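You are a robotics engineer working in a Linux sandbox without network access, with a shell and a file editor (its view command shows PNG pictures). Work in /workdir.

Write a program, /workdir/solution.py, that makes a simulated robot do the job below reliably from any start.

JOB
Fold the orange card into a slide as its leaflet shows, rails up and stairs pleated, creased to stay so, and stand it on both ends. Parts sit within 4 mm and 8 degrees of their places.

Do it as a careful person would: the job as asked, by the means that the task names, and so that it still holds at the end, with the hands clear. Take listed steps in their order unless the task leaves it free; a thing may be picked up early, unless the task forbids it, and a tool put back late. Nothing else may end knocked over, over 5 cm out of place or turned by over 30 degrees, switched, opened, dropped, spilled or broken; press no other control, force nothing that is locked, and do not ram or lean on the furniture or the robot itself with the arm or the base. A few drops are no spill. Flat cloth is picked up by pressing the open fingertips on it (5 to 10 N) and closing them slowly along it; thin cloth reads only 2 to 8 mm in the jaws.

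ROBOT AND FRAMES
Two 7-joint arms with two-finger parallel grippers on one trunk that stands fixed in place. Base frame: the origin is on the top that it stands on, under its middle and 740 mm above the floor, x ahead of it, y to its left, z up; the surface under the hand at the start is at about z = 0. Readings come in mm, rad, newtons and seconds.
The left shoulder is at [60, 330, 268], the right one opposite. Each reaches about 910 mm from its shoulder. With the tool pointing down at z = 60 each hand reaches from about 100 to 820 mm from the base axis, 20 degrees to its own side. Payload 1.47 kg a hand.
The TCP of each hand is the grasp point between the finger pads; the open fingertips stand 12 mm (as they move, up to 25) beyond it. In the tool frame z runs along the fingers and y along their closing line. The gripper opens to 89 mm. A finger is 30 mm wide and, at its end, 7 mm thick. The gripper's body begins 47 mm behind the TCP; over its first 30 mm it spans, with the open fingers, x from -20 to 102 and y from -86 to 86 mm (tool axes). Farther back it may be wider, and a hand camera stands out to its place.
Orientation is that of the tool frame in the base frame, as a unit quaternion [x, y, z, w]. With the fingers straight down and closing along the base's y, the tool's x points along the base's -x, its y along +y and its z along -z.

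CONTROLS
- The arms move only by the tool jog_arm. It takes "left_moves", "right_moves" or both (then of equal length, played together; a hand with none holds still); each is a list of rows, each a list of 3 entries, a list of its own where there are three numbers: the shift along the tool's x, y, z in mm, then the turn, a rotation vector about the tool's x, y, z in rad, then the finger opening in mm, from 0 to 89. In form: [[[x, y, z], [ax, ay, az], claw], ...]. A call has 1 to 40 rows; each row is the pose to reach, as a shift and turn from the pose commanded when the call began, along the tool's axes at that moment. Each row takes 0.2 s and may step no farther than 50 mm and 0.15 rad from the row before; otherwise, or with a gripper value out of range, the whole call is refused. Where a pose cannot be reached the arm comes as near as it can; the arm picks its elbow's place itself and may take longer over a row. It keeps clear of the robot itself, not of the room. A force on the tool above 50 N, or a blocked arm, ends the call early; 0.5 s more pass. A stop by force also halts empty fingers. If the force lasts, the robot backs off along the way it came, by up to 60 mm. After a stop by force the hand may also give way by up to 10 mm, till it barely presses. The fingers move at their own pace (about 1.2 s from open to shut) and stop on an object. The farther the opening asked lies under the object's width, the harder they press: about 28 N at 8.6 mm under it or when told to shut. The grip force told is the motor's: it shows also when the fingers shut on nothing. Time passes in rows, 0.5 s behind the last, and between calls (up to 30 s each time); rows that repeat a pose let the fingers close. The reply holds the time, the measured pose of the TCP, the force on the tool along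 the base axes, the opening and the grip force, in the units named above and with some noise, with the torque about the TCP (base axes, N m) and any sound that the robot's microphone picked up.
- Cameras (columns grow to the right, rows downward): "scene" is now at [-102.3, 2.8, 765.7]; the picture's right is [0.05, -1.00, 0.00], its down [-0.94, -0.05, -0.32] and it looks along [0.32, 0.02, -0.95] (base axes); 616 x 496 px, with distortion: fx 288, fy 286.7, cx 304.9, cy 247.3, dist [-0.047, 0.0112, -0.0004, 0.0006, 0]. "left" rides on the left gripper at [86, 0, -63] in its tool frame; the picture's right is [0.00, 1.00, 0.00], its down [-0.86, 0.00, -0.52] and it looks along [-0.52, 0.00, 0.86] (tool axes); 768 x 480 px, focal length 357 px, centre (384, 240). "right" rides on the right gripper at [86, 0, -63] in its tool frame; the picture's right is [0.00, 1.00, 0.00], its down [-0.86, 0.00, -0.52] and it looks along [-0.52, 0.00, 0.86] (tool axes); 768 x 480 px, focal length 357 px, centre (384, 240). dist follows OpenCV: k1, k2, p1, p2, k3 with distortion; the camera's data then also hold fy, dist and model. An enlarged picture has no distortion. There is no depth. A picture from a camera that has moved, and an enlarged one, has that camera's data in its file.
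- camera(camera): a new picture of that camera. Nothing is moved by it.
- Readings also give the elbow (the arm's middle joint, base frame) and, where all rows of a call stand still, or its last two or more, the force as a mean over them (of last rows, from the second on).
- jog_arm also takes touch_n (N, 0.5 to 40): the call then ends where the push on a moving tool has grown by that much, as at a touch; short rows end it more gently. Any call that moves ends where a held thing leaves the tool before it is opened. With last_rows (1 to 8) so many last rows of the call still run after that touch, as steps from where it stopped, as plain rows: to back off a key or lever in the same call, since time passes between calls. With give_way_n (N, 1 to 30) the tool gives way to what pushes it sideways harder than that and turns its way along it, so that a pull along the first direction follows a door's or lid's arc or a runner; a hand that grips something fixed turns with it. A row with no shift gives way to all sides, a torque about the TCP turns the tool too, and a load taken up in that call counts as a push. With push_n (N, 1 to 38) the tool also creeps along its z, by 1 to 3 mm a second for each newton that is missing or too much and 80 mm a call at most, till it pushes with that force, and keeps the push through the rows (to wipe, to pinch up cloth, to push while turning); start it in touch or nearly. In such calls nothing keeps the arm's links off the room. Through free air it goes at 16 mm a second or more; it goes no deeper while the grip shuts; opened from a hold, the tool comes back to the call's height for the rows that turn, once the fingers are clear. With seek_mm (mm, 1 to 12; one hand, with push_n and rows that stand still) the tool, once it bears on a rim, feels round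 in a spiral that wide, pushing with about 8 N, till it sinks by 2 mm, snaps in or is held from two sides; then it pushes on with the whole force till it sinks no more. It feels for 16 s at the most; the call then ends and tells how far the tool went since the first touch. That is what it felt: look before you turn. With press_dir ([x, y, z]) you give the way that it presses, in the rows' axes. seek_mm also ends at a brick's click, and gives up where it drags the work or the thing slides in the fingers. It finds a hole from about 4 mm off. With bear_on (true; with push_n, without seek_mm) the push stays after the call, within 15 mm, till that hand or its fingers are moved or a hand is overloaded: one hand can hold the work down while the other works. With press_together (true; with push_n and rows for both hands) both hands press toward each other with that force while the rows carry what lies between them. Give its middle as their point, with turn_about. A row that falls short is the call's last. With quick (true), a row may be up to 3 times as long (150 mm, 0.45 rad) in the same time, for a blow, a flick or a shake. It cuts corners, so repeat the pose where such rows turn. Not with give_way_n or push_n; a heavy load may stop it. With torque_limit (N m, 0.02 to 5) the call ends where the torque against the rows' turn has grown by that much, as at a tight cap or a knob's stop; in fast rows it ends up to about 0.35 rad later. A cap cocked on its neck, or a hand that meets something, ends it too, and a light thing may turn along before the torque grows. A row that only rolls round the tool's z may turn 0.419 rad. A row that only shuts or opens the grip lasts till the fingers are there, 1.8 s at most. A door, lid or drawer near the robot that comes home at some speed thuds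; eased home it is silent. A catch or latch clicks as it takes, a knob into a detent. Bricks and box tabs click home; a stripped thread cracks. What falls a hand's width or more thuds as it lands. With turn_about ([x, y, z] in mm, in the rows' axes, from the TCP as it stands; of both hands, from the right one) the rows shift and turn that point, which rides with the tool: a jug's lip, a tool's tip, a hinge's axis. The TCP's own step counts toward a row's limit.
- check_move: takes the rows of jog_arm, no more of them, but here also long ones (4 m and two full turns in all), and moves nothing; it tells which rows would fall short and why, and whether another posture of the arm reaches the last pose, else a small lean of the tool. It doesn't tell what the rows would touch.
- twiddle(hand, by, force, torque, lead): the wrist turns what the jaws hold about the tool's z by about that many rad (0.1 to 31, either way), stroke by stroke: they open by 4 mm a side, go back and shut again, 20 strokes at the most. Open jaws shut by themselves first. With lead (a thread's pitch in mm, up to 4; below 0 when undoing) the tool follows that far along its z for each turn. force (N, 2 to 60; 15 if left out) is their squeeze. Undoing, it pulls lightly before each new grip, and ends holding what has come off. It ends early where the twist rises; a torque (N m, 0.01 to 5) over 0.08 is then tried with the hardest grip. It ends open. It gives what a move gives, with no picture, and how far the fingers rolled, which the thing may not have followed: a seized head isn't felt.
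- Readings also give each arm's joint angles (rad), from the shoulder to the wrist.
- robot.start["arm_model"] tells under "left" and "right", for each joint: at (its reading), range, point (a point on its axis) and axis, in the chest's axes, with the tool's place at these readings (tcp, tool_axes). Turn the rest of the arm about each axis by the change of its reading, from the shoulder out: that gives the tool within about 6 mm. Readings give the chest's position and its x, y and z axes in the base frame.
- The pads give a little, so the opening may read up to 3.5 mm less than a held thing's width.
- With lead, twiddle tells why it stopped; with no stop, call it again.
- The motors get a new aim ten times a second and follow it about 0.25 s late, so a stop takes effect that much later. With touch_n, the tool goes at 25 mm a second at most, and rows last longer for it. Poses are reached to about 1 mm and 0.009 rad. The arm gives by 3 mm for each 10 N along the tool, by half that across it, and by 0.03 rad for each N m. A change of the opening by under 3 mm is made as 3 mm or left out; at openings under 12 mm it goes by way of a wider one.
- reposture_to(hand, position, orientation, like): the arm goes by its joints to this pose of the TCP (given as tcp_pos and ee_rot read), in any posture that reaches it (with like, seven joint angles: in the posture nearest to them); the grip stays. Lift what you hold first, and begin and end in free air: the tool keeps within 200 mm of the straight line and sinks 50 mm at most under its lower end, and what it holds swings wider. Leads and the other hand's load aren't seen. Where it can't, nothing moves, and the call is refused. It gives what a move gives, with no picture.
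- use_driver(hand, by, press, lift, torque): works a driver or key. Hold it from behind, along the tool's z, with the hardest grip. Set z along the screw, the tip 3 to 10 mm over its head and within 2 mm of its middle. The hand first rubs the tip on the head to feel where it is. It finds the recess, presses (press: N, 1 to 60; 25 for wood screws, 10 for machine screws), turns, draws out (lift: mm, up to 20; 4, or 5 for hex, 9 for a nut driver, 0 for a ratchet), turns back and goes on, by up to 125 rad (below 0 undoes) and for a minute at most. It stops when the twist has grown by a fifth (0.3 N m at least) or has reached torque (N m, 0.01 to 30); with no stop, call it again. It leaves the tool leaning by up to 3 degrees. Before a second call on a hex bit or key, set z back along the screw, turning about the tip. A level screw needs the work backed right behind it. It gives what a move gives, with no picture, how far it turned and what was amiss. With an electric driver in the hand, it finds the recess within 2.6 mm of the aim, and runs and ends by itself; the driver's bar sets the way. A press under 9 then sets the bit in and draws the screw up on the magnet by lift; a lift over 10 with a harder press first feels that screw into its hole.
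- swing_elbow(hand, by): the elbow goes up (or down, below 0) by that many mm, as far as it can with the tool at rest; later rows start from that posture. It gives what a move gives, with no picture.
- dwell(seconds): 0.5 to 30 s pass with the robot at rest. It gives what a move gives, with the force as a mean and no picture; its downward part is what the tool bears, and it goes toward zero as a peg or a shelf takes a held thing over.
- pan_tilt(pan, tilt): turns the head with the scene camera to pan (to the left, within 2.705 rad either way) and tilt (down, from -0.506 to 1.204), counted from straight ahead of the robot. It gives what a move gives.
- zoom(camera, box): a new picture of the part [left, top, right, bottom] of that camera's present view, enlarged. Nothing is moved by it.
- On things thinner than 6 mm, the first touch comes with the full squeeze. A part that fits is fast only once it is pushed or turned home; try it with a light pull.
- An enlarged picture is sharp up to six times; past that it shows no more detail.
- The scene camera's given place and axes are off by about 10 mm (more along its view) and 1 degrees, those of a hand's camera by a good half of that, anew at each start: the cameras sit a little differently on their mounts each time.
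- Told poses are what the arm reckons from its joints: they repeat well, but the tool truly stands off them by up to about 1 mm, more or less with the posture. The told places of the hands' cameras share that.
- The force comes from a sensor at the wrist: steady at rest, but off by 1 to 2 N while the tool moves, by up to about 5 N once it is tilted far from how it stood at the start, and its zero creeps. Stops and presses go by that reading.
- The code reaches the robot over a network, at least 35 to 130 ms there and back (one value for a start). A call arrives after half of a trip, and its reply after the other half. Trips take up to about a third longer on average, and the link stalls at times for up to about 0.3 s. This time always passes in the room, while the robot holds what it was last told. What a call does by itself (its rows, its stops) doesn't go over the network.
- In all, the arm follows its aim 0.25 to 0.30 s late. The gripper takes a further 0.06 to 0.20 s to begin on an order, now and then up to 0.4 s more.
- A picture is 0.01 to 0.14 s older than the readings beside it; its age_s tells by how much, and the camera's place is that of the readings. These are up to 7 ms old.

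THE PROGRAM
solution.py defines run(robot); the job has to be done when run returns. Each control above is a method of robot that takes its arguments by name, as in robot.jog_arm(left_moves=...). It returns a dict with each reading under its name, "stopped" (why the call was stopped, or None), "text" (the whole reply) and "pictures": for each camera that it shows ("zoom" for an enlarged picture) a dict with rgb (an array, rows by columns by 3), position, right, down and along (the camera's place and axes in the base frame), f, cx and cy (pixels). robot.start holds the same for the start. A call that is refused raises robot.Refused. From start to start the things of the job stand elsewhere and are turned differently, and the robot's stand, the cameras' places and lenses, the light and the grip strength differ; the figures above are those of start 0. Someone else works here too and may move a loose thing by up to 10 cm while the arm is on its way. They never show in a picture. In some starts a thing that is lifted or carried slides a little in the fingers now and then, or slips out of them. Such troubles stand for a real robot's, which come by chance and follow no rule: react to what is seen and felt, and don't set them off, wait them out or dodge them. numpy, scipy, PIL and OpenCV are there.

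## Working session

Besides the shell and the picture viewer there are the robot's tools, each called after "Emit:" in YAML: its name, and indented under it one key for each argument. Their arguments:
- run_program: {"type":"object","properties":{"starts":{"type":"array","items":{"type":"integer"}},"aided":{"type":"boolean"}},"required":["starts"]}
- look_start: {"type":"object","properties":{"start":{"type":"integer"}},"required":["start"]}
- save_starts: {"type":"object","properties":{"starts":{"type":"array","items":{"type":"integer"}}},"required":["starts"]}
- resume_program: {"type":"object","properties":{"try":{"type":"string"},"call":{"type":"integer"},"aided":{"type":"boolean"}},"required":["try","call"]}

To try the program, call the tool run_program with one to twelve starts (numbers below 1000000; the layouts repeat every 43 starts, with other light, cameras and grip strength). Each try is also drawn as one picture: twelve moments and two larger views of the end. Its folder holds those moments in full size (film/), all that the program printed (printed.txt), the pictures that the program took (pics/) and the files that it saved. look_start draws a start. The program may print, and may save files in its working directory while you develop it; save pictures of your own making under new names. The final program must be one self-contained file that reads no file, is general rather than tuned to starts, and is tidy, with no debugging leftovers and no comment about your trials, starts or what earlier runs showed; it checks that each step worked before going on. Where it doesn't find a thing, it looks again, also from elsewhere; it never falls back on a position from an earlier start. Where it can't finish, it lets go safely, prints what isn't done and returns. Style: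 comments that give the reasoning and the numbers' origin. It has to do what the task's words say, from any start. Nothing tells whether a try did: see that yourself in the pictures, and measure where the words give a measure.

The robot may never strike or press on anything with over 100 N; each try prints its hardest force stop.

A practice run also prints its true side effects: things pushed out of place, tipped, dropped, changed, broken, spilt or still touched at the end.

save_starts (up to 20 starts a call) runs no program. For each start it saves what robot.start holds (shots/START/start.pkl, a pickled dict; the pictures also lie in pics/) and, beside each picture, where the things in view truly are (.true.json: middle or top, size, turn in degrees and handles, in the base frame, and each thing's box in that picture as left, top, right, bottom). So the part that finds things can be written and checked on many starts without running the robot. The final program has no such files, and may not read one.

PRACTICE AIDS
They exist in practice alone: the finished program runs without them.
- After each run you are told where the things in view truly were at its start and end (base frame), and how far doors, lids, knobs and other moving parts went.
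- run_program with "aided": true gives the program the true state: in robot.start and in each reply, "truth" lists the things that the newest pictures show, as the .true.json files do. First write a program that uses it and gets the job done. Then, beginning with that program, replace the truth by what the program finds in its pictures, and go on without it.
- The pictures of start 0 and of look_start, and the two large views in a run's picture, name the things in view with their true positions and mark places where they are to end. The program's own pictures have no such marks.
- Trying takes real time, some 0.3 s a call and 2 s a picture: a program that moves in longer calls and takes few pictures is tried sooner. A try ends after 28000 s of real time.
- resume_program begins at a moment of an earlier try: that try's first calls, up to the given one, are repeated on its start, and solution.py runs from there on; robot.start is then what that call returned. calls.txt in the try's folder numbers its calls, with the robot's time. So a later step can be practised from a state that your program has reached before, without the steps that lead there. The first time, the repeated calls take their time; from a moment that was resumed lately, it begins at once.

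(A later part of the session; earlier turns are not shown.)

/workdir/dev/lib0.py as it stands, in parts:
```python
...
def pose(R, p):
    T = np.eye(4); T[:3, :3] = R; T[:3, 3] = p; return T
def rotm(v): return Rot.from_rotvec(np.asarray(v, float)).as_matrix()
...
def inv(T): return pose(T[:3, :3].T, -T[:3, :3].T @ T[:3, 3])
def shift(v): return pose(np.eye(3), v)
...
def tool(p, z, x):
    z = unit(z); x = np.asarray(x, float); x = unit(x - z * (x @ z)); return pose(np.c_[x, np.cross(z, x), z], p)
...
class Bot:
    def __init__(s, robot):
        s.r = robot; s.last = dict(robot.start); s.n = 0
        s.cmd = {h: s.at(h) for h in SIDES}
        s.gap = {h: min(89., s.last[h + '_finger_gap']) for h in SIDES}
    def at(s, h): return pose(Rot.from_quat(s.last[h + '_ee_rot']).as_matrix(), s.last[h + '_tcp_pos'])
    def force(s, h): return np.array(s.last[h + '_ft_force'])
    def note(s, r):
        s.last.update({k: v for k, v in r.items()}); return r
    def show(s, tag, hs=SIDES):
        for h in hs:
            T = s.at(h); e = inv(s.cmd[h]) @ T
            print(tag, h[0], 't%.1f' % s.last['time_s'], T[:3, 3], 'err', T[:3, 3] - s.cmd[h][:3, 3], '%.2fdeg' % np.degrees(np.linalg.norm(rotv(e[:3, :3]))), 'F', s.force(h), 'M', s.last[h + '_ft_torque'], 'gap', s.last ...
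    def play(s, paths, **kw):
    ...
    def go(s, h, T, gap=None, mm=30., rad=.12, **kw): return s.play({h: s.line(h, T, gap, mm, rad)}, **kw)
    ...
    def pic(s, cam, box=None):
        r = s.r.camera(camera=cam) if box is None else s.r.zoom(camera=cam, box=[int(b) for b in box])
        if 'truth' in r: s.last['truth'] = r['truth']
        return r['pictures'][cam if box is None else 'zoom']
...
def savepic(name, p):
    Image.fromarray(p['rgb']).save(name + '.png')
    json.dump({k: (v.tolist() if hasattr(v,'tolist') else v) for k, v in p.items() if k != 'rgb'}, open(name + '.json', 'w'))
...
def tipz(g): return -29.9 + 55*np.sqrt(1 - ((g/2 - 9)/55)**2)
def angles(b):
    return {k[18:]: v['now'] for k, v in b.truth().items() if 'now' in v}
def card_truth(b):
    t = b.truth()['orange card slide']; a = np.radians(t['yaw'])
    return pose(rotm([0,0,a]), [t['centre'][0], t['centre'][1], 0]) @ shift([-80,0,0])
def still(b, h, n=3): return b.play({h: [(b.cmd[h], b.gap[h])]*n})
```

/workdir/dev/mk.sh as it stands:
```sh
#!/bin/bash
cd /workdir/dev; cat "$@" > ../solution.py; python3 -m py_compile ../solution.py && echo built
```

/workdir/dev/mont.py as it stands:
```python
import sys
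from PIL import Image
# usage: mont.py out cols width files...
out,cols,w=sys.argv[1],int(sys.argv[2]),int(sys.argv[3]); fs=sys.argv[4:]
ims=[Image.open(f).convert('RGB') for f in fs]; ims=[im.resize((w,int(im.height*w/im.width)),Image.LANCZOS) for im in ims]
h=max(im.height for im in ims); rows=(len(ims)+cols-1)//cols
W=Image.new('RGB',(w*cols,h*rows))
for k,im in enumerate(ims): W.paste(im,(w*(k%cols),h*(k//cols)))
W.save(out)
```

View /tmp/m.png

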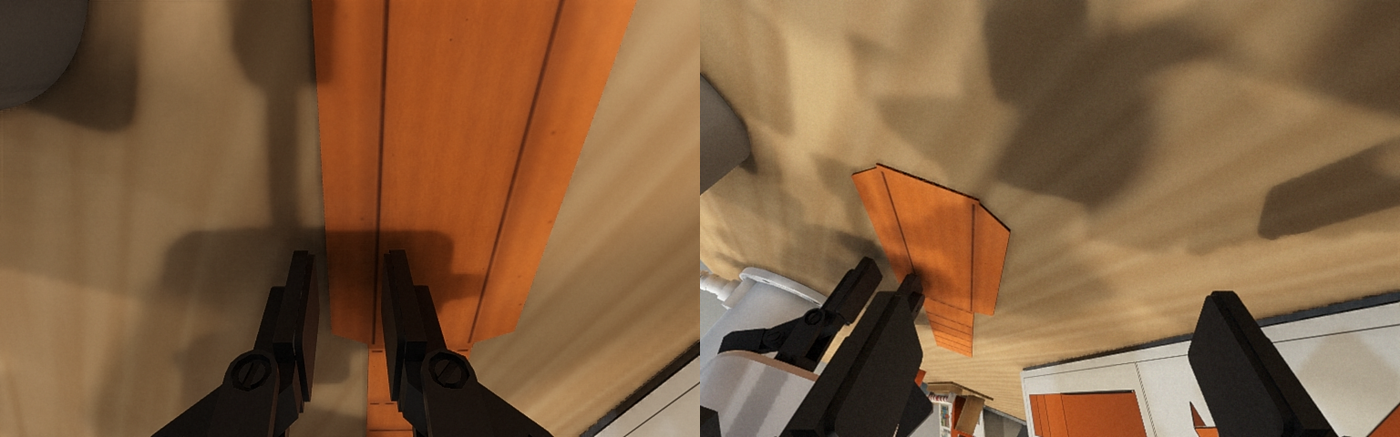

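```bash
cd /workdir/dev; python3 - <<'EOF'
s=open('lib0.py').read()
s=s.replace("s.r = robot; s.last = dict(robot.start); s.n = 0\n","s.r = robot; s.last = dict(robot.start); s.n = 0\n        if 'left_tcp_pos' not in s.last: s.last.update(robot.dwell(seconds=.5))\n")
open('lib0.py','w').write(s)
EOF
cat > e3.py <<'EOF'
def run(robot):
    b = Bot(robot); h='right'; b.gap[h]=24
    C = pose(rotm([0,0,np.radians(-68.6)]), [161.5,-22.5,0]) @ shift([-80,0,0])
    s=-1
    def T(v1,w,th,g,u=110):
        # v1: finger-1 outer tip edge, across; w: height of its lowest edge
        th=np.radians(th); d=np.array([0,s*np.cos(th),np.sin(th)]); z=np.array([0,s*np.sin(th),-np.cos(th)])
        Q=np.array([u,s*v1,w+max(0,-7*np.sin(th))])+d*7
        return C @ tool(Q+d*g/2-z*tipz(g),z,[-1,0,0])
    k=[0]
    def snap(tag):
        b.show(tag,[h]); savepic('s%02d'%k[0], b.pic('left',[100,200,356,360])); k[0]+=1; a=angles(b); print('   ',a.get('near rail'),a.get('far rail'))
    b.go('left', shift([-25,10,0]) @ b.cmd['left'])
    b.go(h,T(13,6,-3,24)); b.go(h,T(13,2,-3,24),mm=2); snap('touch')
    b.go(h,T(13,0,-3,24)); still(b,h); snap('press')
    b.play({h:[(T(13,0,-3,18),18)]*3}); snap('close')
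    for th,g in ((3,18),(10,18),(18,15),(28,15)):
        b.go(h,T(13,0,th,g),g,mm=2,rad=.04); snap('tilt%d'%th)
    b.go(h,T(13,10,28,30),30,mm=2); snap('rel')
EOF
./mk.sh lib0.py e3.py
```

```text
built
```

Emit:
resume_program:
  try: "007_start0"
  call: 31
  aided: true

```text
start 0: the program ran to its end; ended at 60 s after 19 calls; force stops 0; side effects: none; picture: runs/008_start0/film.png
truly, at the start (base frame, mm): orange card slide middle [161.0, -23.0, 1.0], turned -69.0 degrees; slide leaflet middle [401.0, 15.0, 133.0], turned -84.0 degrees; orange card slide bottom riser middle [252.0, -255.0, 1.0], turned to -0.0 degrees (shut -94.0, open 0.0); orange card slide lower tread middle [242.0, -229.0, 1.0], turned to -0.0 degrees (shut 94.0, open 0.0); orange card slide middle riser middle [232.0, -203.0, 1.0], turned to -0.0 degrees (shut -94.0, open 0.0); orange card slide upper tread middle [221.0, -177.0, 1.0], turned to -0.0 degrees (shut 94.0, open 0.0); orange card slide top riser middle [211.0, -151.0, 1.0], turned to -0.0 degrees (shut -94.0, open 0.0); orange card slide platform middle [198.0, -118.0, 1.0], turned to -0.0 degrees (shut -42.0, open 0.0); water chute middle [438.0, -667.0, 48.0], turned -90.0 degrees; tower staircase middle [275.0, -600.0, 35.0], turned -90.0 degrees; wooden parts holder middle [410.0, -675.0, 44.0], turned -90.0 degrees
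truly, at the end (base frame, mm): orange card slide middle [166.0, -20.0, 1.0], turned -69.0 degrees; orange card slide near rail middle [137.0, -33.0, 1.0], turned to 0.2 degrees (shut 92.0, open 0.0); orange card slide far rail middle [197.0, -10.0, 1.0], turned to 0.1 degrees (shut 92.0, open 0.0); orange card slide platform middle [203.0, -116.0, 1.0], turned to 0.0 degrees (shut -42.0, open 0.0); orange card slide top riser middle [216.0, -149.0, 1.0], turned to -0.0 degrees (shut -94.0, open 0.0); orange card slide upper tread middle [226.0, -175.0, 1.0], turned to 0.0 degrees (shut 94.0, open 0.0); orange card slide middle riser middle [236.0, -202.0, 1.0], turned to 0.0 degrees (shut -94.0, open 0.0); orange card slide lower tread middle [246.0, -228.0, 1.0], turned to -0.0 degrees (shut 94.0, open 0.0); orange card slide bottom riser middle [256.0, -254.0, 1.0], turned to -0.0 degrees (shut -94.0, open 0.0); slide leaflet middle [401.0, 15.0, 133.0], turned -84.0 degrees
truly, parts that move: orange card slide bottom riser turns from -94 (shut) to 0 (open) degrees: -0 at the start, -0 to -0 on the way, -0 at the end; orange card slide lower tread turns from 94 (shut) to 0 (open) degrees: -0 at the start, -0 to -0 on the way, -0 at the end; orange card slide middle riser turns from -94 (shut) to 0 (open) degrees: -0 at the start, -0 to -0 on the way, 0 at the end; orange card slide upper tread turns from 94 (shut) to 0 (open) degrees: -0 at the start, -0 to -0 on the way, 0 at the end; orange card slide top riser turns from -94 (shut) to 0 (open) degrees: -0 at the start, -0 to -0 on the way, -0 at the end; orange card slide platform turns from -42 (shut) to 0 (open) degrees: -0 at the start, -0 to -0 on the way, 0 at the end; orange card slide near rail turns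 from 92 (shut) to 0 (open) degrees: 0 at the start, 0 to 0.2 on the way, 0.2 at the end; orange card slide far rail turns from 92 (shut) to 0 (open) degrees: 0 at the start, 0 to 0.1 on the way, 0.1 at the end
touch r t46.1 [141.7 -61.9  26.4] err [0.24 0.68 0.04] 0.23deg F [-0.4 -0.3  0.3] M [0.05, -0.07, 0.0] gap 23.9 0.0 
    0.0 0.0
press r t48.4 [141.9 -61.4  25.9] err [0.44 1.18 1.54] 0.13deg F [-0.4 -1.7  5.2] M [0.07, -0.14, -0.01] gap 23.9 0.2 
    0.0 0.0
close r t49.9 [143.7 -60.7  26.3] err [-0.54  0.78  1.71] 0.13deg F [-1.8 -2.3  7.4] M [0.05, -0.09, 0.0] gap 18.4 1.1 
    -0.0 0.0
tilt3 r t51.6 [147.3 -59.   27.3] err [0.61 1.53 1.4 ] 0.23deg F [ 0.  -0.8  6.3] M [0.08, -0.14, 0.03] gap 17.9 0.0 
    0.0 0.0
tilt10 r t53.3 [150.7 -57.8  28.7] err [0.97 1.53 1.2 ] 0.18deg F [-0.1 -0.3  4.1] M [0.03, -0.07, 0.01] gap 17.9 0.0 
    0.0 0.0
tilt18 r t55.1 [155.3 -56.   28.9] err [0.58 1.38 0.57] 0.24deg F [-0.2  0.2  3.7] M [0.04, -0.08, 0.03] gap 14.7 0.1 
    0.0 0.0
tilt28 r t57.0 [159.8 -54.4  29.5] err [0.42 1.15 0.55] 0.20deg F [ 0.7 -0.4  3.6] M [-0.05, -0.1, 0.06] gap 14.7 0.1 
    0.2 0.1
rel r t59.6 [152.8 -57.4  41.8] err [-0.28  0.62 -0.4 ] 0.20deg F [-0.2 -0.2 -0.3] M [0.01, -0.03, 0.01] gap 29.9 0.1 
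    0.2 0.1
```

```bash
cd /workdir/runs/008_start0; python3 ../../dev/mont.py /tmp/m.png 3 560 s01.png s02.png s03.png s04.png s05.png s06.png
```

```text
(no output)
```

View /tmp/m.png

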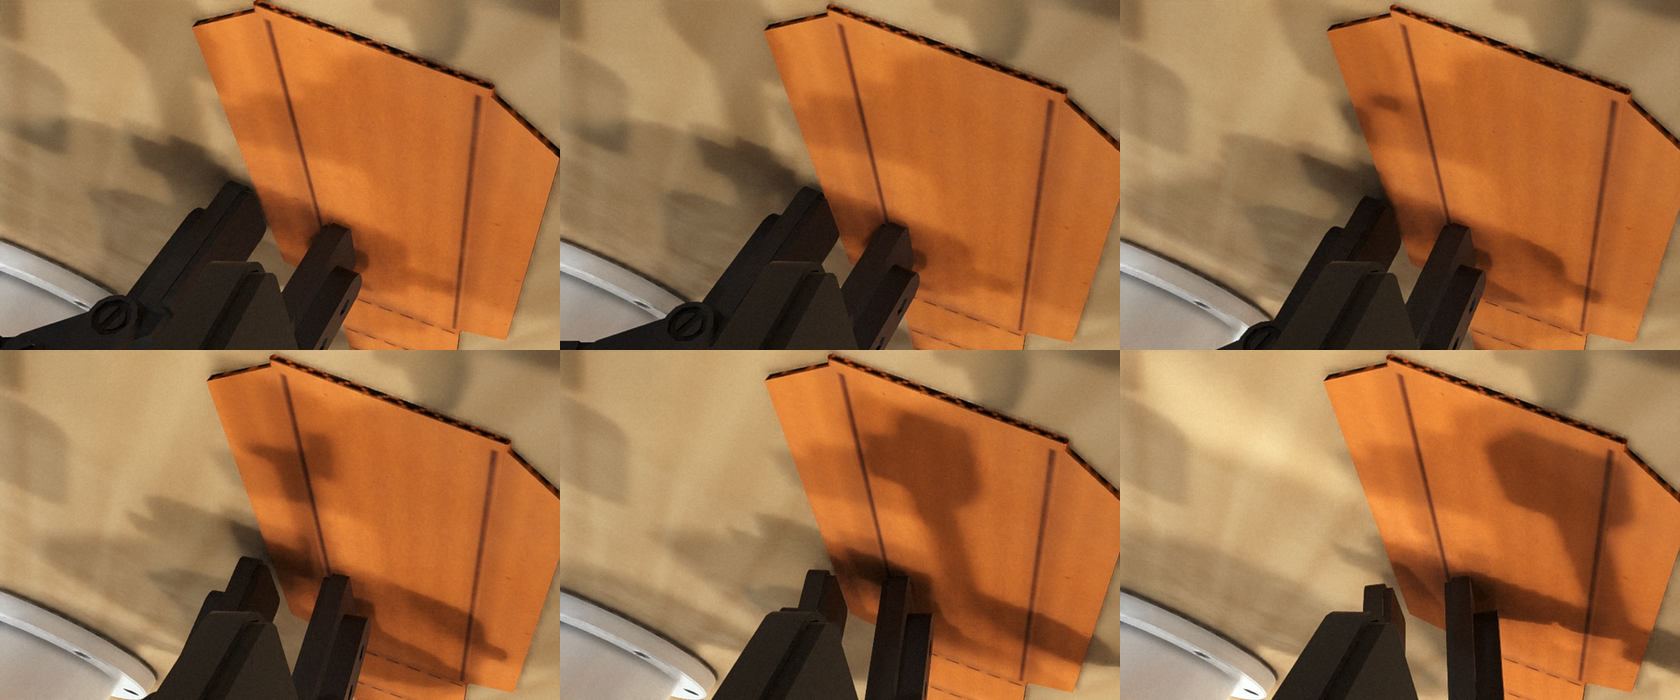

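```bash
cd /workdir/dev; cat > e3.py <<'EOF'
def run(robot):
    b = Bot(robot); h='right'; b.gap[h]=24
    s=-1
    def T(v1,w,th,g,u=110):
        th=np.radians(th); d=np.array([0,s*np.cos(th),np.sin(th)]); z=np.array([0,s*np.sin(th),-np.cos(th)])
        Q=np.array([u,s*v1,w+max(0,-7*np.sin(th))])+d*7
        return C @ tool(Q+d*g/2-z*tipz(g),z,[-1,0,0])
    k=[0]
    def snap(tag):
        savepic('s%02d'%k[0], b.pic('left',[100,200,356,360])); k[0]+=1; a=angles(b); b.show(tag+' [%s %s]'%(a.get('near rail'),a.get('far rail')),[h])
    b.go('left', shift([-25,10,0]) @ b.cmd['left'])
    for (v1,g0,th0,w,g1) in ((11,28,-3,-1,14),(11,28,-2,-2.5,14)):
        b.pic('left'); C=card_truth(b); print(C[:3,3])
        b.go(h,T(v1,6,th0,g0),g0); b.go(h,T(v1,w,th0,g0),mm=2); snap('press')
        for g in (24,20,17,g1):
            b.play({h:[(T(v1,w,th0,g),g)]*2}); snap('close%d'%g)
        for th,g in ((2,g1),(8,g1),(18,g1)):
            b.go(h,T(v1,w,th,g),g,mm=2,rad=.03); snap('tilt%d'%th)
        b.go(h,T(v1,10,18,30),30,mm=2); snap('rel')
EOF
./mk.sh lib0.py e3.py
```

```text
built
```

Emit:
resume_program:
  try: "007_start0"
  call: 31
  aided: true

```text
start 0: the program ran to its end; ended at 80 s after 41 calls; force stops 0; side effects: none; picture: runs/009_start0/film.png
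truly, at the start (base frame, mm): orange card slide middle [161.0, -23.0, 1.0], turned -69.0 degrees; slide leaflet middle [401.0, 15.0, 133.0], turned -84.0 degrees; orange card slide bottom riser middle [252.0, -255.0, 1.0], turned to -0.0 degrees (shut -94.0, open 0.0); orange card slide lower tread middle [242.0, -229.0, 1.0], turned to -0.0 degrees (shut 94.0, open 0.0); orange card slide middle riser middle [232.0, -203.0, 1.0], turned to -0.0 degrees (shut -94.0, open 0.0); orange card slide upper tread middle [221.0, -177.0, 1.0], turned to -0.0 degrees (shut 94.0, open 0.0); orange card slide top riser middle [211.0, -151.0, 1.0], turned to -0.0 degrees (shut -94.0, open 0.0); orange card slide platform middle [198.0, -118.0, 1.0], turned to -0.0 degrees (shut -42.0, open 0.0); water chute middle [438.0, -667.0, 48.0], turned -90.0 degrees; tower staircase middle [275.0, -600.0, 35.0], turned -90.0 degrees; wooden parts holder middle [410.0, -675.0, 44.0], turned -90.0 degrees
truly, at the end (base frame, mm): orange card slide middle [181.0, -16.0, 1.0], turned -70.0 degrees; orange card slide near rail middle [151.0, -28.0, 1.0], turned to 0.7 degrees (shut 92.0, open 0.0); orange card slide far rail middle [211.0, -5.0, 1.0], turned to 0.4 degrees (shut 92.0, open 0.0); orange card slide platform middle [216.0, -111.0, 1.0], turned to 0.0 degrees (shut -42.0, open 0.0); orange card slide top riser middle [228.0, -145.0, 1.0], turned to -0.0 degrees (shut -94.0, open 0.0); orange card slide upper tread middle [238.0, -171.0, 1.0], turned to 0.0 degrees (shut 94.0, open 0.0); orange card slide middle riser middle [248.0, -198.0, 1.0], turned to 0.0 degrees (shut -94.0, open 0.0); orange card slide lower tread middle [258.0, -224.0, 1.0], turned to 0.0 degrees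 (shut 94.0, open 0.0); orange card slide bottom riser middle [267.0, -250.0, 1.0], turned to 0.0 degrees (shut -94.0, open 0.0); slide leaflet middle [401.0, 15.0, 133.0], turned -84.0 degrees
truly, parts that move: orange card slide bottom riser turns from -94 (shut) to 0 (open) degrees: -0 at the start, -0 to -0 on the way, 0 at the end; orange card slide lower tread turns from 94 (shut) to 0 (open) degrees: -0 at the start, -0 to -0 on the way, 0 at the end; orange card slide middle riser turns from -94 (shut) to 0 (open) degrees: -0 at the start, -0 to -0 on the way, 0 at the end; orange card slide upper tread turns from 94 (shut) to 0 (open) degrees: -0 at the start, -0 to -0 on the way, 0 at the end; orange card slide top riser turns from -94 (shut) to 0 (open) degrees: -0 at the start, -0.1 to -0 on the way, -0 at the end; orange card slide platform turns from -42 (shut) to 0 (open) degrees: -0 at the start, -0 to 0.1 on the way, 0 at the end; orange card slide near rail turns from 92 (shut) to 0 (open) degrees: 0 at the start, 0 to 4.4 on the way, 0.7 at the end; orange card slide far rail turns from 92 (shut) to 0 (open) degrees: 0 at the start, 0 to 0.4 on the way, 0.4 at the end
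gap 28.1 0.3 
close24 [0.0 0.0] r t48.1 [142.5 -60.1  26.1] err [-0.05  1.12  2.74] 0.25deg F [-1.6 -2.8  9.4] M [0.02, -0.08, -0.03] gap 24.4 0.7 
close20 [0.0 0.4] r t49.4 [144.1 -58.6  26.3] err [-0.31  1.9   2.77] 0.17deg F [-4.1 -1.9 10.4] M [0.06, -0.12, -0.03] gap 20.5 2.5 
close17 [0.6 0.4] r t51.3 [144.8 -58.1  26.3] err [-1.    1.87  2.68] 0.26deg F [-4.5 -1.7 10. ] M [0.01, -0.14, -0.02] gap 19.1 7.4 
close14 [-0.0 0.4] r t52.6 [146.9 -57.3  26.4] err [-0.3   2.13  2.74] 0.06deg F [-3.1 -1.4  9.6] M [0.09, -0.1, -0.01] gap 14.5 3.2 
tilt2 [0.0 0.4] r t54.9 [150.  -56.1  27.6] err [0. 0. 0.] 0.00deg F [-0.9 -1.2  2.5] M [0.07, -0.06, 0.02] gap 13.1 0.1 stopped in row 3 (right hand): the held thing left the tool; the commanded pose is now the
tilt8 [0.0 0.4] r t56.6 [152.9 -55.3  27.9] err [1.1  2.37 2.13] 0.54deg F [0.2 0.  7.2] M [0.07, -0.17, 0.02] gap 13.1 0.1 
tilt18 [0.0 0.4] r t58.8 [158.3 -53.6  28.1] err [2.02 2.35 0.94] 0.63deg F [1.1 1.3 5.6] M [0.03, -0.05, 0.03] gap 13.1 0.1 
rel [0.0 0.4] r t61.3 [149.  -59.1  39.3] err [-0.09 -0.4  -1.06] 0.24deg F [-0.3 -0.3  0.1] M [0.04, -0.06, 0.0] gap 30.4 0.1 
[143.33  55.69   0.  ]
press [0.0 0.4] r t64.7 [153.3 -58.2  25.8] err [1.22 0.58 3.93] 0.50deg F [-0.1 -3.9 13.6] M [-0.05, -0.07, -0.01] gap 28.1 1.3 
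close24 [0.0 0.4] r t66.0 [154.7 -57.4  25.8] err [0.76 0.67 3.72] 0.50deg F [-1.7 -4.9 14.5] M [-0.03, -0.08, 0.0] gap 25.3 2.9 
close20 [-0.0 0.4] r t67.4 [156.7 -55.5  25.7] err [0.9  1.85 3.47] 0.43deg F [-1.8 -4.1 14.1] M [0.0, -0.16, -0.07] gap 20.5 2.9 
close17 [0.3 0.4] r t69.3 [158.3 -54.7  26.7] err [0. 0. 0.] 0.00deg F [-0.8 -0.9  3.4] M [0.02, -0.06, -0.01] gap 16.3 0.1 stopped in row 2 (right hand): the held thing left the tool; the commanded pose is now the
close14 [0.1 0.4] r t70.7 [158.7 -54.6  26.3] err [0.1  1.68 4.  ] 0.48deg F [-4.7 -4.5 18.5] M [-0.01, -0.13, -0.11] gap 15.6 7.4 
tilt2 [4.3 0.4] r t72.2 [160.6 -53.6  27. ] err [0.36 2.05 3.96] 0.17deg F [-1.9 -3.7 16.3] M [0.04, -0.16, -0.02] gap 15.6 6.1 
tilt8 [0.7 0.4] r t74.2 [165.5 -51.4  27.2] err [0. 0. 0.] 0.00deg F [-0.2 -0.9  3.5] M [0.01, -0.04, -0.01] gap 13.1 0.1 stopped in row 4 (right hand): the held thing left the tool; the commanded pose is now the
tilt18 [0.7 0.4] r t76.6 [169.3 -50.3  27.6] err [2.02 2.65 1.94] 0.49deg F [1.7 1.2 7. ] M [0.05, -0.11, 0.03] gap 13.6 0.1 
rel [0.7 0.4] r t79.4 [160.  -56.1  39.7] err [-0.09 -0.4  -0.66] 0.32deg F [-0.1 -0.4 -0.1] M [0.05, -0.02, -0.01] gap 29.7 0.0
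```

```bash
cd /workdir/dev; python3 - <<'EOF'
s=open('e3.py').read()
i=s.index("    for (v1,g0")
s=s[:i]+"""    for (v1,g0,th0,w) in ((-7,45,-1.7,-2),):
        b.pic('left'); C=card_truth(b); print(C[:3,3])
        b.go(h,T(v1,6,th0,g0),g0); b.go(h,T(v1,w,th0,g0),mm=2); snap('press')
        for th,g in ((th0,37),(1,37),(4,34),(7,31),(10,28),(13,25),(15,21),(15,17)):
            b.go(h,T(v1,w,th,g),g,mm=2,rad=.03); snap('th%d g%d'%(th,g))
        b.go(h,T(v1,w,15,50),50,mm=4); snap('open')
        b.go(h,T(v1,30,15,50),50,mm=4); snap('rel')
        b.note(robot.dwell(seconds=10)); snap('10s')
"""
open('e3.py','w').write(s)
EOF
./mk.sh lib0.py e3.py
```

```text
built
```

Emit:
resume_program:
  try: "007_start0"
  call: 31
  aided: true

```text
start 0: the program ran to its end; ended at 75 s after 27 calls; force stops 0; side effects: none; picture: runs/010_start0/film.png
truly, at the start (base frame, mm): orange card slide middle [161.0, -23.0, 1.0], turned -69.0 degrees; slide leaflet middle [401.0, 15.0, 133.0], turned -84.0 degrees; orange card slide bottom riser middle [252.0, -255.0, 1.0], turned to -0.0 degrees (shut -94.0, open 0.0); orange card slide lower tread middle [242.0, -229.0, 1.0], turned to -0.0 degrees (shut 94.0, open 0.0); orange card slide middle riser middle [232.0, -203.0, 1.0], turned to -0.0 degrees (shut -94.0, open 0.0); orange card slide upper tread middle [221.0, -177.0, 1.0], turned to -0.0 degrees (shut 94.0, open 0.0); orange card slide top riser middle [211.0, -151.0, 1.0], turned to -0.0 degrees (shut -94.0, open 0.0); orange card slide platform middle [198.0, -118.0, 1.0], turned to -0.0 degrees (shut -42.0, open 0.0); water chute middle [438.0, -667.0, 48.0], turned -90.0 degrees; tower staircase middle [275.0, -600.0,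 35.0], turned -90.0 degrees; wooden parts holder middle [410.0, -675.0, 44.0], turned -90.0 degrees
truly, at the end (base frame, mm): orange card slide middle [162.0, -22.0, 1.0], turned -69.0 degrees; orange card slide near rail middle [133.0, -34.0, 1.0], turned to 0.1 degrees (shut 92.0, open 0.0); orange card slide far rail middle [193.0, -11.0, 1.0], turned to 0.1 degrees (shut 92.0, open 0.0); orange card slide platform middle [199.0, -117.0, 1.0], turned to 0.0 degrees (shut -42.0, open 0.0); orange card slide top riser middle [211.0, -151.0, 1.0], turned to -0.0 degrees (shut -94.0, open 0.0); orange card slide upper tread middle [221.0, -177.0, 1.0], turned to 0.0 degrees (shut 94.0, open 0.0); orange card slide middle riser middle [231.0, -203.0, 1.0], turned to 0.0 degrees (shut -94.0, open 0.0); orange card slide lower tread middle [241.0, -230.0, 1.0], turned to -0.0 degrees (shut 94.0, open 0.0); orange card slide bottom riser middle [251.0, -256.0, 1.0], turned to -0.0 degrees (shut -94.0, open 0.0); slide leaflet middle [401.0, 15.0, 133.0], turned -84.0 degrees
truly, parts that move: orange card slide bottom riser turns from -94 (shut) to 0 (open) degrees: -0 at the start, -0 to -0 on the way, -0 at the end; orange card slide lower tread turns from 94 (shut) to 0 (open) degrees: -0 at the start, -0 to -0 on the way, -0 at the end; orange card slide middle riser turns from -94 (shut) to 0 (open) degrees: -0 at the start, -0 to -0 on the way, 0 at the end; orange card slide upper tread turns from 94 (shut) to 0 (open) degrees: -0 at the start, -0 to -0 on the way, 0 at the end; orange card slide top riser turns from -94 (shut) to 0 (open) degrees: -0 at the start, -0.1 to -0 on the way, -0 at the end; orange card slide platform turns from -42 (shut) to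 0 (open) degrees: -0 at the start, -0 to 0.1 on the way, 0 at the end; orange card slide near rail turns from 92 (shut) to 0 (open) degrees: 0 at the start, 0 to 0.1 on the way, 0.1 at the end; orange card slide far rail turns from 92 (shut) to 0 (open) degrees: 0 at the start, 0 to 0.1 on the way, 0.1 at the end
[132.33  52.69   0.  ]
press [0.0 0.0] r t46.9 [151.1 -57.2  24.1] err [0.99 1.11 3.36] 0.35deg F [ 0.7 -4.2 13.4] M [-0.02, 0.01, 0.03] gap 46.0 2.1 
th-1 g37 [-0.0 0.1] r t48.5 [153.7 -54.7  25.1] err [-0.12  2.19  3.39] 0.21deg F [-4.5 -2.5 13.6] M [0.0, -0.08, -0.11] gap 38.9 4.6 
th1 g37 [0.0 0.1] r t49.8 [155.7 -53.8  25.7] err [0.82 2.68 2.99] 0.23deg F [-1.  -2.9 11. ] M [0.07, -0.29, -0.05] gap 38.4 4.7 
th4 g34 [0.1 0.1] r t51.6 [158.9 -52.   26.9] err [0. 0. 0.] 0.00deg F [-0.7 -1.   2.8] M [0.04, -0.11, 0.0] gap 33.6 0.1 stopped in row 2 (right hand): the held thing left the tool; the commanded pose is now the
th7 g31 [0.1 0.1] r t53.5 [161.7 -51.2  27.6] err [1.45 3.22 2.33] 0.50deg F [0.6 0.9 6.8] M [0.14, -0.17, 0.03] gap 31.3 0.9 
th10 g28 [0.1 0.1] r t54.9 [164.4 -50.8  28.3] err [1.39 2.56 2.16] 0.34deg F [0.8 1.6 6.5] M [0.13, -0.13, 0.04] gap 28.3 0.2 
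th13 g25 [0.1 0.1] r t56.2 [167.2 -50.2  28.1] err [1.4  2.09 1.37] 0.44deg F [1.1 1.1 6.3] M [0.06, -0.15, 0.03] gap 25.3 0.6 
th15 g21 [0.1 0.1] r t57.6 [169.3 -49.4  28.1] err [0.73 1.83 1.35] 0.54deg F [0.3 1.4 5. ] M [0.05, -0.11, 0.02] gap 21.6 0.0 
th15 g17 [0.1 0.1] r t58.9 [170.7 -49.2  27.2] err [0.33 1.34 0.95] 0.22deg F [0.2 1.6 4.5] M [0.06, -0.03, 0.02] gap 17.7 0.0 
open [0.1 0.1] r t60.8 [156.7 -55.4  28.9] err [1.78 1.07 0.67] 0.50deg F [ 2.  -0.3  4.9] M [0.05, -0.18, 0.0] gap 50.4 1.5 
rel [0.1 0.1] r t63.5 [155.2 -56.8  59.7] err [ 0.28 -0.33 -0.53] 0.47deg F [-0.5 -0.4  0. ] M [0.05, -0.08, 0.0] gap 49.7 0.0 
10s [0.1 0.1] r t74.4 [155.2 -56.9  59.6] err [ 0.28 -0.43 -0.63] 0.49deg F [-0.4 -0.2  0. ] M [0.02, -0.07, 0.0] gap 49.7 0.0
```

```bash
cd /workdir/runs/010_start0; python3 - <<'EOF'
from PIL import Image
import numpy as np
ims=[np.array(Image.open(f).crop((250,220,570,430)).resize((560,368),Image.LANCZOS)) for f in ('s00.png','s01.png','s02.png','../009_start0/s12.png','../009_start0/s13.png','../009_start0/s14.png')]
ims=[(255*(i/255.)**.55).astype(np.uint8) for i in ims]
Image.fromarray(np.vstack([np.hstack(ims[:3]),np.hstack(ims[3:])])).save('/tmp/m.png')
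EOF
```

```text
(no output)
```

View /tmp/m.png

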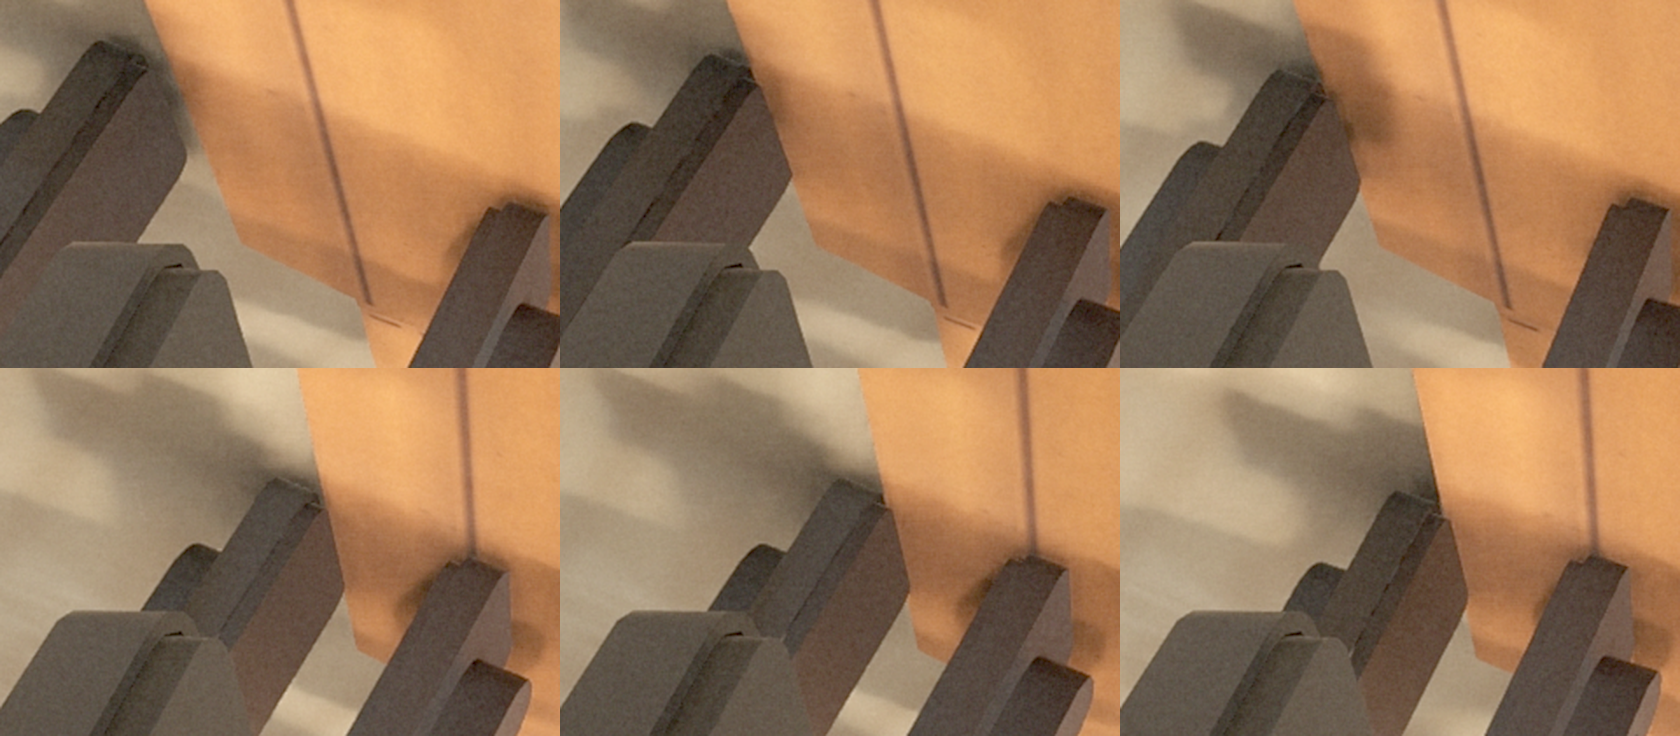

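```bash
cd /workdir/dev; python3 - <<'EOF'
s=open('e3.py').read()
i=s.index("    for (v1,g0")
s=s[:i]+"""    for (v1,g0,th0,w,rate) in ((-12,50,-1.3,-5,1.),(-12,50,-1.3,-5,2.),(-12,50,-2.,-5,.5)):
        b.pic('left'); C=card_truth(b); print(C[:3,3])
        b.go(h,T(v1,6,th0,g0),g0); b.go(h,T(v1,w,th0,g0),mm=2); snap('press')
        for th,g in ((th0,40),(th0+2*rate,37),(th0+4*rate,34),(th0+7*rate,31)):
            b.go(h,T(v1+(46-g)*.5,w,th,g),g,mm=2,rad=.03); snap('th%.1f g%d'%(th,g))
        b.go(h,T(v1+7,30,th,g),g,mm=4); snap('rel')
        if angles(b)['near rail']>8: break
"""
open('e3.py','w').write(s)
EOF
./mk.sh lib0.py e3.py
```

```text
built
```

Emit:
resume_program:
  try: "007_start0"
  call: 31
  aided: true

```text
start 0: the program ran to its end; ended at 80 s after 43 calls; force stops 3, the hardest at 50 N; side effects: none; picture: runs/011_start0/film.png
truly, at the start (base frame, mm): orange card slide middle [161.0, -23.0, 1.0], turned -69.0 degrees; slide leaflet middle [401.0, 15.0, 133.0], turned -84.0 degrees; orange card slide bottom riser middle [252.0, -255.0, 1.0], turned to -0.0 degrees (shut -94.0, open 0.0); orange card slide lower tread middle [242.0, -229.0, 1.0], turned to -0.0 degrees (shut 94.0, open 0.0); orange card slide middle riser middle [232.0, -203.0, 1.0], turned to -0.0 degrees (shut -94.0, open 0.0); orange card slide upper tread middle [221.0, -177.0, 1.0], turned to -0.0 degrees (shut 94.0, open 0.0); orange card slide top riser middle [211.0, -151.0, 1.0], turned to -0.0 degrees (shut -94.0, open 0.0); orange card slide platform middle [198.0, -118.0, 1.0], turned to -0.0 degrees (shut -42.0, open 0.0); water chute middle [438.0, -667.0, 48.0], turned -90.0 degrees; tower staircase middle [275.0,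 -600.0, 35.0], turned -90.0 degrees; wooden parts holder middle [410.0, -675.0, 44.0], turned -90.0 degrees
truly, at the end (base frame, mm): orange card slide middle [178.0, -15.0, 1.0], turned -71.0 degrees; orange card slide near rail middle [148.0, -27.0, 1.0], turned to 2.1 degrees (shut 92.0, open 0.0); orange card slide far rail middle [209.0, -5.0, 1.0], turned to 0.7 degrees (shut 92.0, open 0.0); orange card slide platform middle [212.0, -111.0, 1.0], turned to 0.4 degrees (shut -42.0, open 0.0); orange card slide top riser middle [224.0, -145.0, 1.0], turned to -0.2 degrees (shut -94.0, open 0.0); orange card slide upper tread middle [233.0, -172.0, 1.0], turned to -0.3 degrees (shut 94.0, open 0.0); orange card slide middle riser middle [242.0, -198.0, 1.0], turned to -0.1 degrees (shut -94.0, open 0.0); orange card slide lower tread middle [252.0, -225.0, 1.0], turned to -0.0 degrees (shut 94.0, open 0.0); orange card slide bottom riser middle [261.0, -251.0, 1.0], turned to -0.0 degrees (shut -94.0, open 0.0); slide leaflet middle [401.0, 15.0, 133.0], turned -84.0 degrees
truly, parts that move: orange card slide bottom riser turns from -94 (shut) to 0 (open) degrees: -0 at the start, -0 to -0 on the way, -0 at the end; orange card slide lower tread turns from 94 (shut) to 0 (open) degrees: -0 at the start, -0 to -0 on the way, -0 at the end; orange card slide middle riser turns from -94 (shut) to 0 (open) degrees: -0 at the start, -0.1 to -0 on the way, -0.1 at the end; orange card slide upper tread turns from 94 (shut) to 0 (open) degrees: -0 at the start, -0.3 to -0 on the way, -0.3 at the end; orange card slide top riser turns from -94 (shut) to 0 (open) degrees: -0 at the start, -0.4 to -0 on the way, -0.2 at the end; orange card slide platform turns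 from -42 (shut) to 0 (open) degrees: -0 at the start, -0 to 0.5 on the way, 0.4 at the end; orange card slide near rail turns from 92 (shut) to 0 (open) degrees: 0 at the start, 0 to 10.2 on the way, 2.1 at the end; orange card slide far rail turns from 92 (shut) to 0 (open) degrees: 0 at the start, 0 to 0.7 on the way, 0.7 at the end
deg F [-7.  -6.7 23.9] M [0.03, -0.46, -0.08] gap 41.2 13.0 
th2.7 g34 [10.2 0.5] r t51.8 [156.1 -52.2  26.5] err [0.05 3.83 5.88] 0.62deg F [-5.4 -8.8 28.6] M [0.13, -0.47, 0.02] gap 40.0 15.1 
th5.7 g31 [0.3 0.5] r t53.3 [157.  -51.2  27.8] err [0. 0. 0.] 0.00deg F [-0.2 -0.5  2.7] M [0.05, -0.06, -0.01] gap 29.9 0.0 stopped in row 2 (right hand): the force on the tool passed its limit at 50 N (the reading
rel [0.3 0.5] r t55.8 [158.2 -56.1  57. ] err [ 0.39 -0.74  0.17] 0.27deg F [-0.2 -0.2 -0.1] M [0.04, -0.03, -0.01] gap 29.9 0.0 
[141.64  59.18   0.  ]
press [0.3 0.5] r t59.0 [162.1 -49.8  23. ] err [2.11 1.4  5.85] 0.73deg F [ 1.9 -8.6 23. ] M [-0.14, 0.1, 0.0] gap 52.4 6.7 
th-1.3 g40 [1.2 0.6] r t60.5 [162.  -48.3  25.1] err [0. 0. 0.] 0.00deg F [-0.6 -1.2  3.4] M [0.07, -0.13, 0.01] gap 39.6 0.2 stopped in row 2 (right hand): the force on the tool passed its limit at 50 N (the reading
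th2.7 g37 [1.6 0.6] r t62.1 [166.3 -46.8  24.7] err [2.85 3.15 4.25] 0.63deg F [ 1.8 -5.7 20.5] M [0.01, -0.39, -0.1] gap 40.7 10.7 
th6.7 g34 [1.2 0.6] r t63.9 [169.2 -44.7  25.7] err [0. 0. 0.] 0.00deg F [-0.5 -0.7  3.5] M [0.08, -0.14, -0.05] gap 33.6 0.1 stopped in row 3 (right hand): the held thing left the tool; the commanded pose is now the
th12.7 g31 [1.2 0.6] r t65.8 [169.9 -46.   25.8] err [1.93 2.3  1.74] 0.32deg F [1.9 1.2 7.2] M [0.11, -0.2, 0.01] gap 31.5 1.5 
rel [1.2 0.6] r t68.5 [168.4 -48.2  59.2] err [-0.04 -0.07  0.14] 0.24deg F [-0.1 -0.5  0. ] M [0.07, -0.03, -0.01] gap 30.4 0.1 
[139.95  59.64   0.  ]
press [1.2 0.6] r t72.1 [156.5 -50.4  23.3] err [0.37 0.73 6.47] 0.77deg F [-1.4 -6.4 20.6] M [-0.18, 0.25, 0.03] gap 52.4 5.8 
th-2.0 g40 [0.3 0.6] r t73.4 [157.9 -48.5  24.7] err [-0.07  1.99  6.42] 0.26deg F [-3.7 -8.2 24.8] M [-0.08, -0.03, -0.02] gap 42.8 9.6 
th-1.0 g37 [0.5 0.6] r t75.0 [158.6 -47.5  24.5] err [0.25 2.86 5.55] 0.60deg F [-5.6 -8.3 26.2] M [-0.1, -0.44, -0.11] gap 42.3 16.1 
th0.0 g34 [2.5 0.7] r t76.4 [158.  -47.5  26.2] err [0. 0. 0.] 0.00deg F [ 0.  -0.8  2.6] M [0.05, -0.06, -0.03] gap 32.4 0.5 stopped in row 1 (right hand): the force on the tool passed its limit at 50 N (the reading
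th1.5 g31 [1.8 0.7] r t78.2 [163.6 -45.   24.8] err [4.23 5.01 4.5 ] 0.43deg F [ 6.  -2.1 18.4] M [0.03, -0.44, -0.03] gap 32.4 5.0 
rel [2.1 0.7] r t79.5 [159.2 -50.1  28.2] err [0. 0. 0.] 0.00deg F [-0.3 -0.4 -0.1] M [0.07, -0.05, 0.0] gap 29.9 0.1 stopped in row 3 (right hand): the held thing left the tool; the commanded pose is now the
```

```bash
cd /workdir/dev; cat > e3.py <<'EOF'
def run(robot):
    b = Bot(robot); h='right'; b.gap[h]=24
    s=-1
    C = pose(rotm([0,0,np.radians(-68.6)]), [161.5,-22.5,0]) @ shift([-80,0,0])
    def T(v1,w,th,g,ps,u=100):
        # corner (15, tip) of finger 1's outer edge; lean toward -u
        th=np.radians(th); ps=np.radians(ps); d=np.array([0,s*np.cos(th),np.sin(th)]); z0=np.array([0,s*np.sin(th),-np.cos(th)])
        e=np.array([1.,0,0]); z=z0*np.cos(ps)+e*np.sin(ps); x=-e*np.cos(ps)+z0*np.sin(ps)
        Q=np.array([u,s*v1,w+max(0,-7*np.sin(th))])+d*7
        return C @ tool(Q+d*g/2-z*(tipz(g)-4)-x*12-z0*4,z,x)
    b.go(h,T(60,10,0,0,0),0)
    for ps in (0,10,20,30,40):
        b.go(h,T(60,5,0,0,ps)); b.go(h,T(60,-1.5,0,0,ps),mm=2); still(b,h)
        E=inv(C)@b.at(h); print(ps,'tcp height %.2f'%E[2,3],'model %.2f'%((inv(C)@T(60,0,0,0,ps))[2,3]),b.force(h))
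        b.go(h,T(60,5,0,0,ps))
    k=[0]
    def snap(tag):
        savepic('s%02d'%k[0], b.pic('right',[234,200,534,388])); k[0]+=1; a=angles(b); b.show(tag+' [%s %s]'%(a.get('near rail'),a.get('far rail')),[h])
    ps=30
    for (v1,g0,th0,w,rate) in ((-7,45,-2,-2,1.),):
        b.go(h,T(v1,6,th0,g0,ps),g0); b.go(h,T(v1,w,th0,g0,ps),mm=2); snap('press')
        for th,g,v in ((th0,36,-5),(1,36,-5),(4,33,-4),(8,30,-2),(12,27,0),(16,24,1),(18,20,2)):
            b.go(h,T(v,w,th,g,ps),g,mm=2,rad=.03); snap('th%.1f g%d'%(th,g))
        b.go(h,T(v,w,th,50,ps),50,mm=4); snap('open')
        b.go(h,T(v,30,th,50,ps),50,mm=4); snap('rel')
        b.note(robot.dwell(seconds=10)); snap('10s')
EOF
./mk.sh lib0.py e3.py
```

```text
built
```

Emit:
resume_program:
  try: "007_start0"
  call: 28
  aided: true

```text
start 0: the program ran to its end; ended at 86 s after 44 calls; force stops 0; side effects: none; picture: runs/012_start0/film.png
truly, at the start (base frame, mm): orange card slide middle [161.0, -23.0, 1.0], turned -69.0 degrees; slide leaflet middle [401.0, 15.0, 133.0], turned -84.0 degrees; orange card slide bottom riser middle [252.0, -255.0, 1.0], turned to -0.0 degrees (shut -94.0, open 0.0); orange card slide lower tread middle [242.0, -229.0, 1.0], turned to -0.0 degrees (shut 94.0, open 0.0); orange card slide middle riser middle [232.0, -203.0, 1.0], turned to -0.0 degrees (shut -94.0, open 0.0); orange card slide upper tread middle [221.0, -177.0, 1.0], turned to -0.0 degrees (shut 94.0, open 0.0); orange card slide top riser middle [211.0, -151.0, 1.0], turned to -0.0 degrees (shut -94.0, open 0.0); orange card slide platform middle [198.0, -118.0, 1.0], turned to -0.0 degrees (shut -42.0, open 0.0); water chute middle [438.0, -667.0, 48.0], turned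 -90.0 degrees; tower staircase middle [275.0, -600.0, 35.0], turned -90.0 degrees; wooden parts holder middle [410.0, -675.0, 44.0], turned -90.0 degrees
truly, at the end (base frame, mm): orange card slide middle [164.0, -21.0, 1.0], turned -70.0 degrees; orange card slide near rail middle [134.0, -33.0, 1.0], turned to 0.1 degrees (shut 92.0, open 0.0); orange card slide far rail middle [195.0, -11.0, 1.0], turned to 0.0 degrees (shut 92.0, open 0.0); orange card slide platform middle [200.0, -117.0, 1.0], turned to -0.0 degrees (shut -42.0, open 0.0); orange card slide top riser middle [212.0, -151.0, 1.0], turned to 0.0 degrees (shut -94.0, open 0.0); orange card slide upper tread middle [222.0, -177.0, 1.0], turned to 0.0 degrees (shut 94.0, open 0.0); orange card slide middle riser middle [232.0, -203.0, 1.0], turned to 0.0 degrees (shut -94.0, open 0.0); orange card slide lower tread middle [241.0, -229.0, 1.0], turned to -0.0 degrees (shut 94.0, open 0.0); orange card slide bottom riser middle [251.0, -256.0, 1.0], turned to -0.0 degrees (shut -94.0, open 0.0); slide leaflet middle [401.0, 15.0, 133.0], turned -84.0 degrees
truly, parts that move: orange card slide bottom riser turns from -94 (shut) to 0 (open) degrees: -0 at the start, -0 to -0 on the way, -0 at the end; orange card slide lower tread turns from 94 (shut) to 0 (open) degrees: -0 at the start, -0 to -0 on the way, -0 at the end; orange card slide middle riser turns from -94 (shut) to 0 (open) degrees: -0 at the start, -0 to -0 on the way, 0 at the end; orange card slide upper tread turns from 94 (shut) to 0 (open) degrees: -0 at the start, -0 to -0 on the way, 0 at the end; orange card slide top riser turns from -94 (shut) to 0 (open) degrees: -0 at the start, -0 to -0 on the way, 0 at the end;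 orange card slide platform turns from -42 (shut) to 0 (open) degrees: -0 at the start, -0 to -0 on the way, -0 at the end; orange card slide near rail turns from 92 (shut) to 0 (open) degrees: 0 at the start, 0 to 0.1 on the way, 0.1 at the end; orange card slide far rail turns from 92 (shut) to 0 (open) degrees: 0 at the start, 0 to 0 on the way, 0 at the end
0 tcp height 24.50 model 24.36 [-0.3 -2.1  5.9]
10 tcp height 26.70 model 26.13 [-0.3 -4.6  8.7]
20 tcp height 28.00 model 27.24 [ 0.2 -2.7  8.3]
30 tcp height 28.70 model 27.63 [-0.3 -1.8  7. ]
40 tcp height 31.70 model 27.31 [-0.2  0.  -0.3]
press [0.0 0.0] r t60.4 [147.2 -49.8  29.9] err [-0.04  0.5   5.89] 0.68deg F [-0.3 -0.2 -0.3] M [0.05, -0.09, 0.04] gap 44.9 0.0 
th-2.0 g36 [0.1 0.0] r t61.9 [149.  -48.5  30.6] err [-0.37  0.46  5.61] 0.68deg F [-0.3 -0.3  0.4] M [0.09, -0.07, 0.03] gap 35.6 0.1 
th1.0 g36 [0.1 0.0] r t63.2 [150.3 -48.   31.7] err [-0.41  0.44  5.64] 0.75deg F [-0.4 -0.2  0. ] M [0.05, -0.11, 0.04] gap 35.6 0.1 
th4.0 g33 [0.1 0.0] r t64.5 [151.9 -47.2  33. ] err [-0.64  0.4   5.6 ] 0.84deg F [-0.4 -0.3  0. ] M [0.07, -0.1, 0.04] gap 32.9 0.1 
th8.0 g30 [0.1 0.0] r t66.0 [154.2 -46.8  34.1] err [0.2  0.13 5.32] 0.80deg F [-0.5 -0.1  0.1] M [0.04, -0.12, 0.06] gap 29.7 0.1 
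th12.0 g27 [0.1 0.0] r t67.5 [155.6 -46.3  35.3] err [ 0.05 -0.06  5.54] 0.66deg F [-0.1  0.   0.1] M [0.03, -0.07, 0.03] gap 26.9 0.0 
th16.0 g24 [0.1 0.0] r t69.0 [157.5 -44.8  36.2] err [-0.56  0.4   5.85] 0.88deg F [-0.2  0.1  0.1] M [0.01, -0.08, 0.03] gap 23.7 0.1 
th18.0 g20 [0.1 0.0] r t70.4 [160.  -44.4  35.7] err [0.04 0.02 5.56] 0.77deg F [-0.1 -0.2  0.2] M [0.05, -0.07, 0.03] gap 19.6 0.0 
open [0.1 0.0] r t72.1 [146.1 -51.   38. ] err [-0.42 -0.04  5.18] 0.77deg F [-0.2  0.1 -0.1] M [-0.01, -0.08, 0.04] gap 49.7 0.1 
rel [0.1 0.0] r t74.8 [147.  -51.4  70.5] err [ 0.48 -0.44  5.68] 0.77deg F [-0.5 -0.3 -0.3] M [0.02, -0.11, 0.06] gap 49.7 0.0 
10s [0.1 0.0] r t85.7 [146.8 -51.5  70.4] err [ 0.28 -0.54  5.58] 0.77deg F [-0.5 -0.3 -0.3] M [0.02, -0.11, 0.05] gap 49.7 0.1
```

```bash
cd /workdir/runs/012_start0; head -8 printed.txt; python3 ../../dev/mont.py /tmp/m.png 3 500 s00.png s01.png s03.png s05.png s07.png s09.png
```

```text
0 tcp height 24.50 model 24.36 [-0.3 -2.1  5.9]
10 tcp height 26.70 model 26.13 [-0.3 -4.6  8.7]
20 tcp height 28.00 model 27.24 [ 0.2 -2.7  8.3]
30 tcp height 28.70 model 27.63 [-0.3 -1.8  7. ]
40 tcp height 31.70 model 27.31 [-0.2  0.  -0.3]
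press [0.0 0.0] r t60.4 [147.2 -49.8  29.9] err [-0.04  0.5   5.89] 0.68deg F [-0.3 -0.2 -0.3] M [0.05, -0.09, 0.04] gap 44.9 0.0 
th-2.0 g36 [0.1 0.0] r t61.9 [149.  -48.5  30.6] err [-0.37  0.46  5.61] 0.68deg F [-0.3 -0.3  0.4] M [0.09, -0.07, 0.03] gap 35.6 0.1 
th1.0 g36 [0.1 0.0] r t63.2 [150.3 -48.   31.7] err [-0.41  0.44  5.64] 0.75deg F [-0.4 -0.2  0. ] M [0.05, -0.11, 0.04] gap 35.6 0.1 
```

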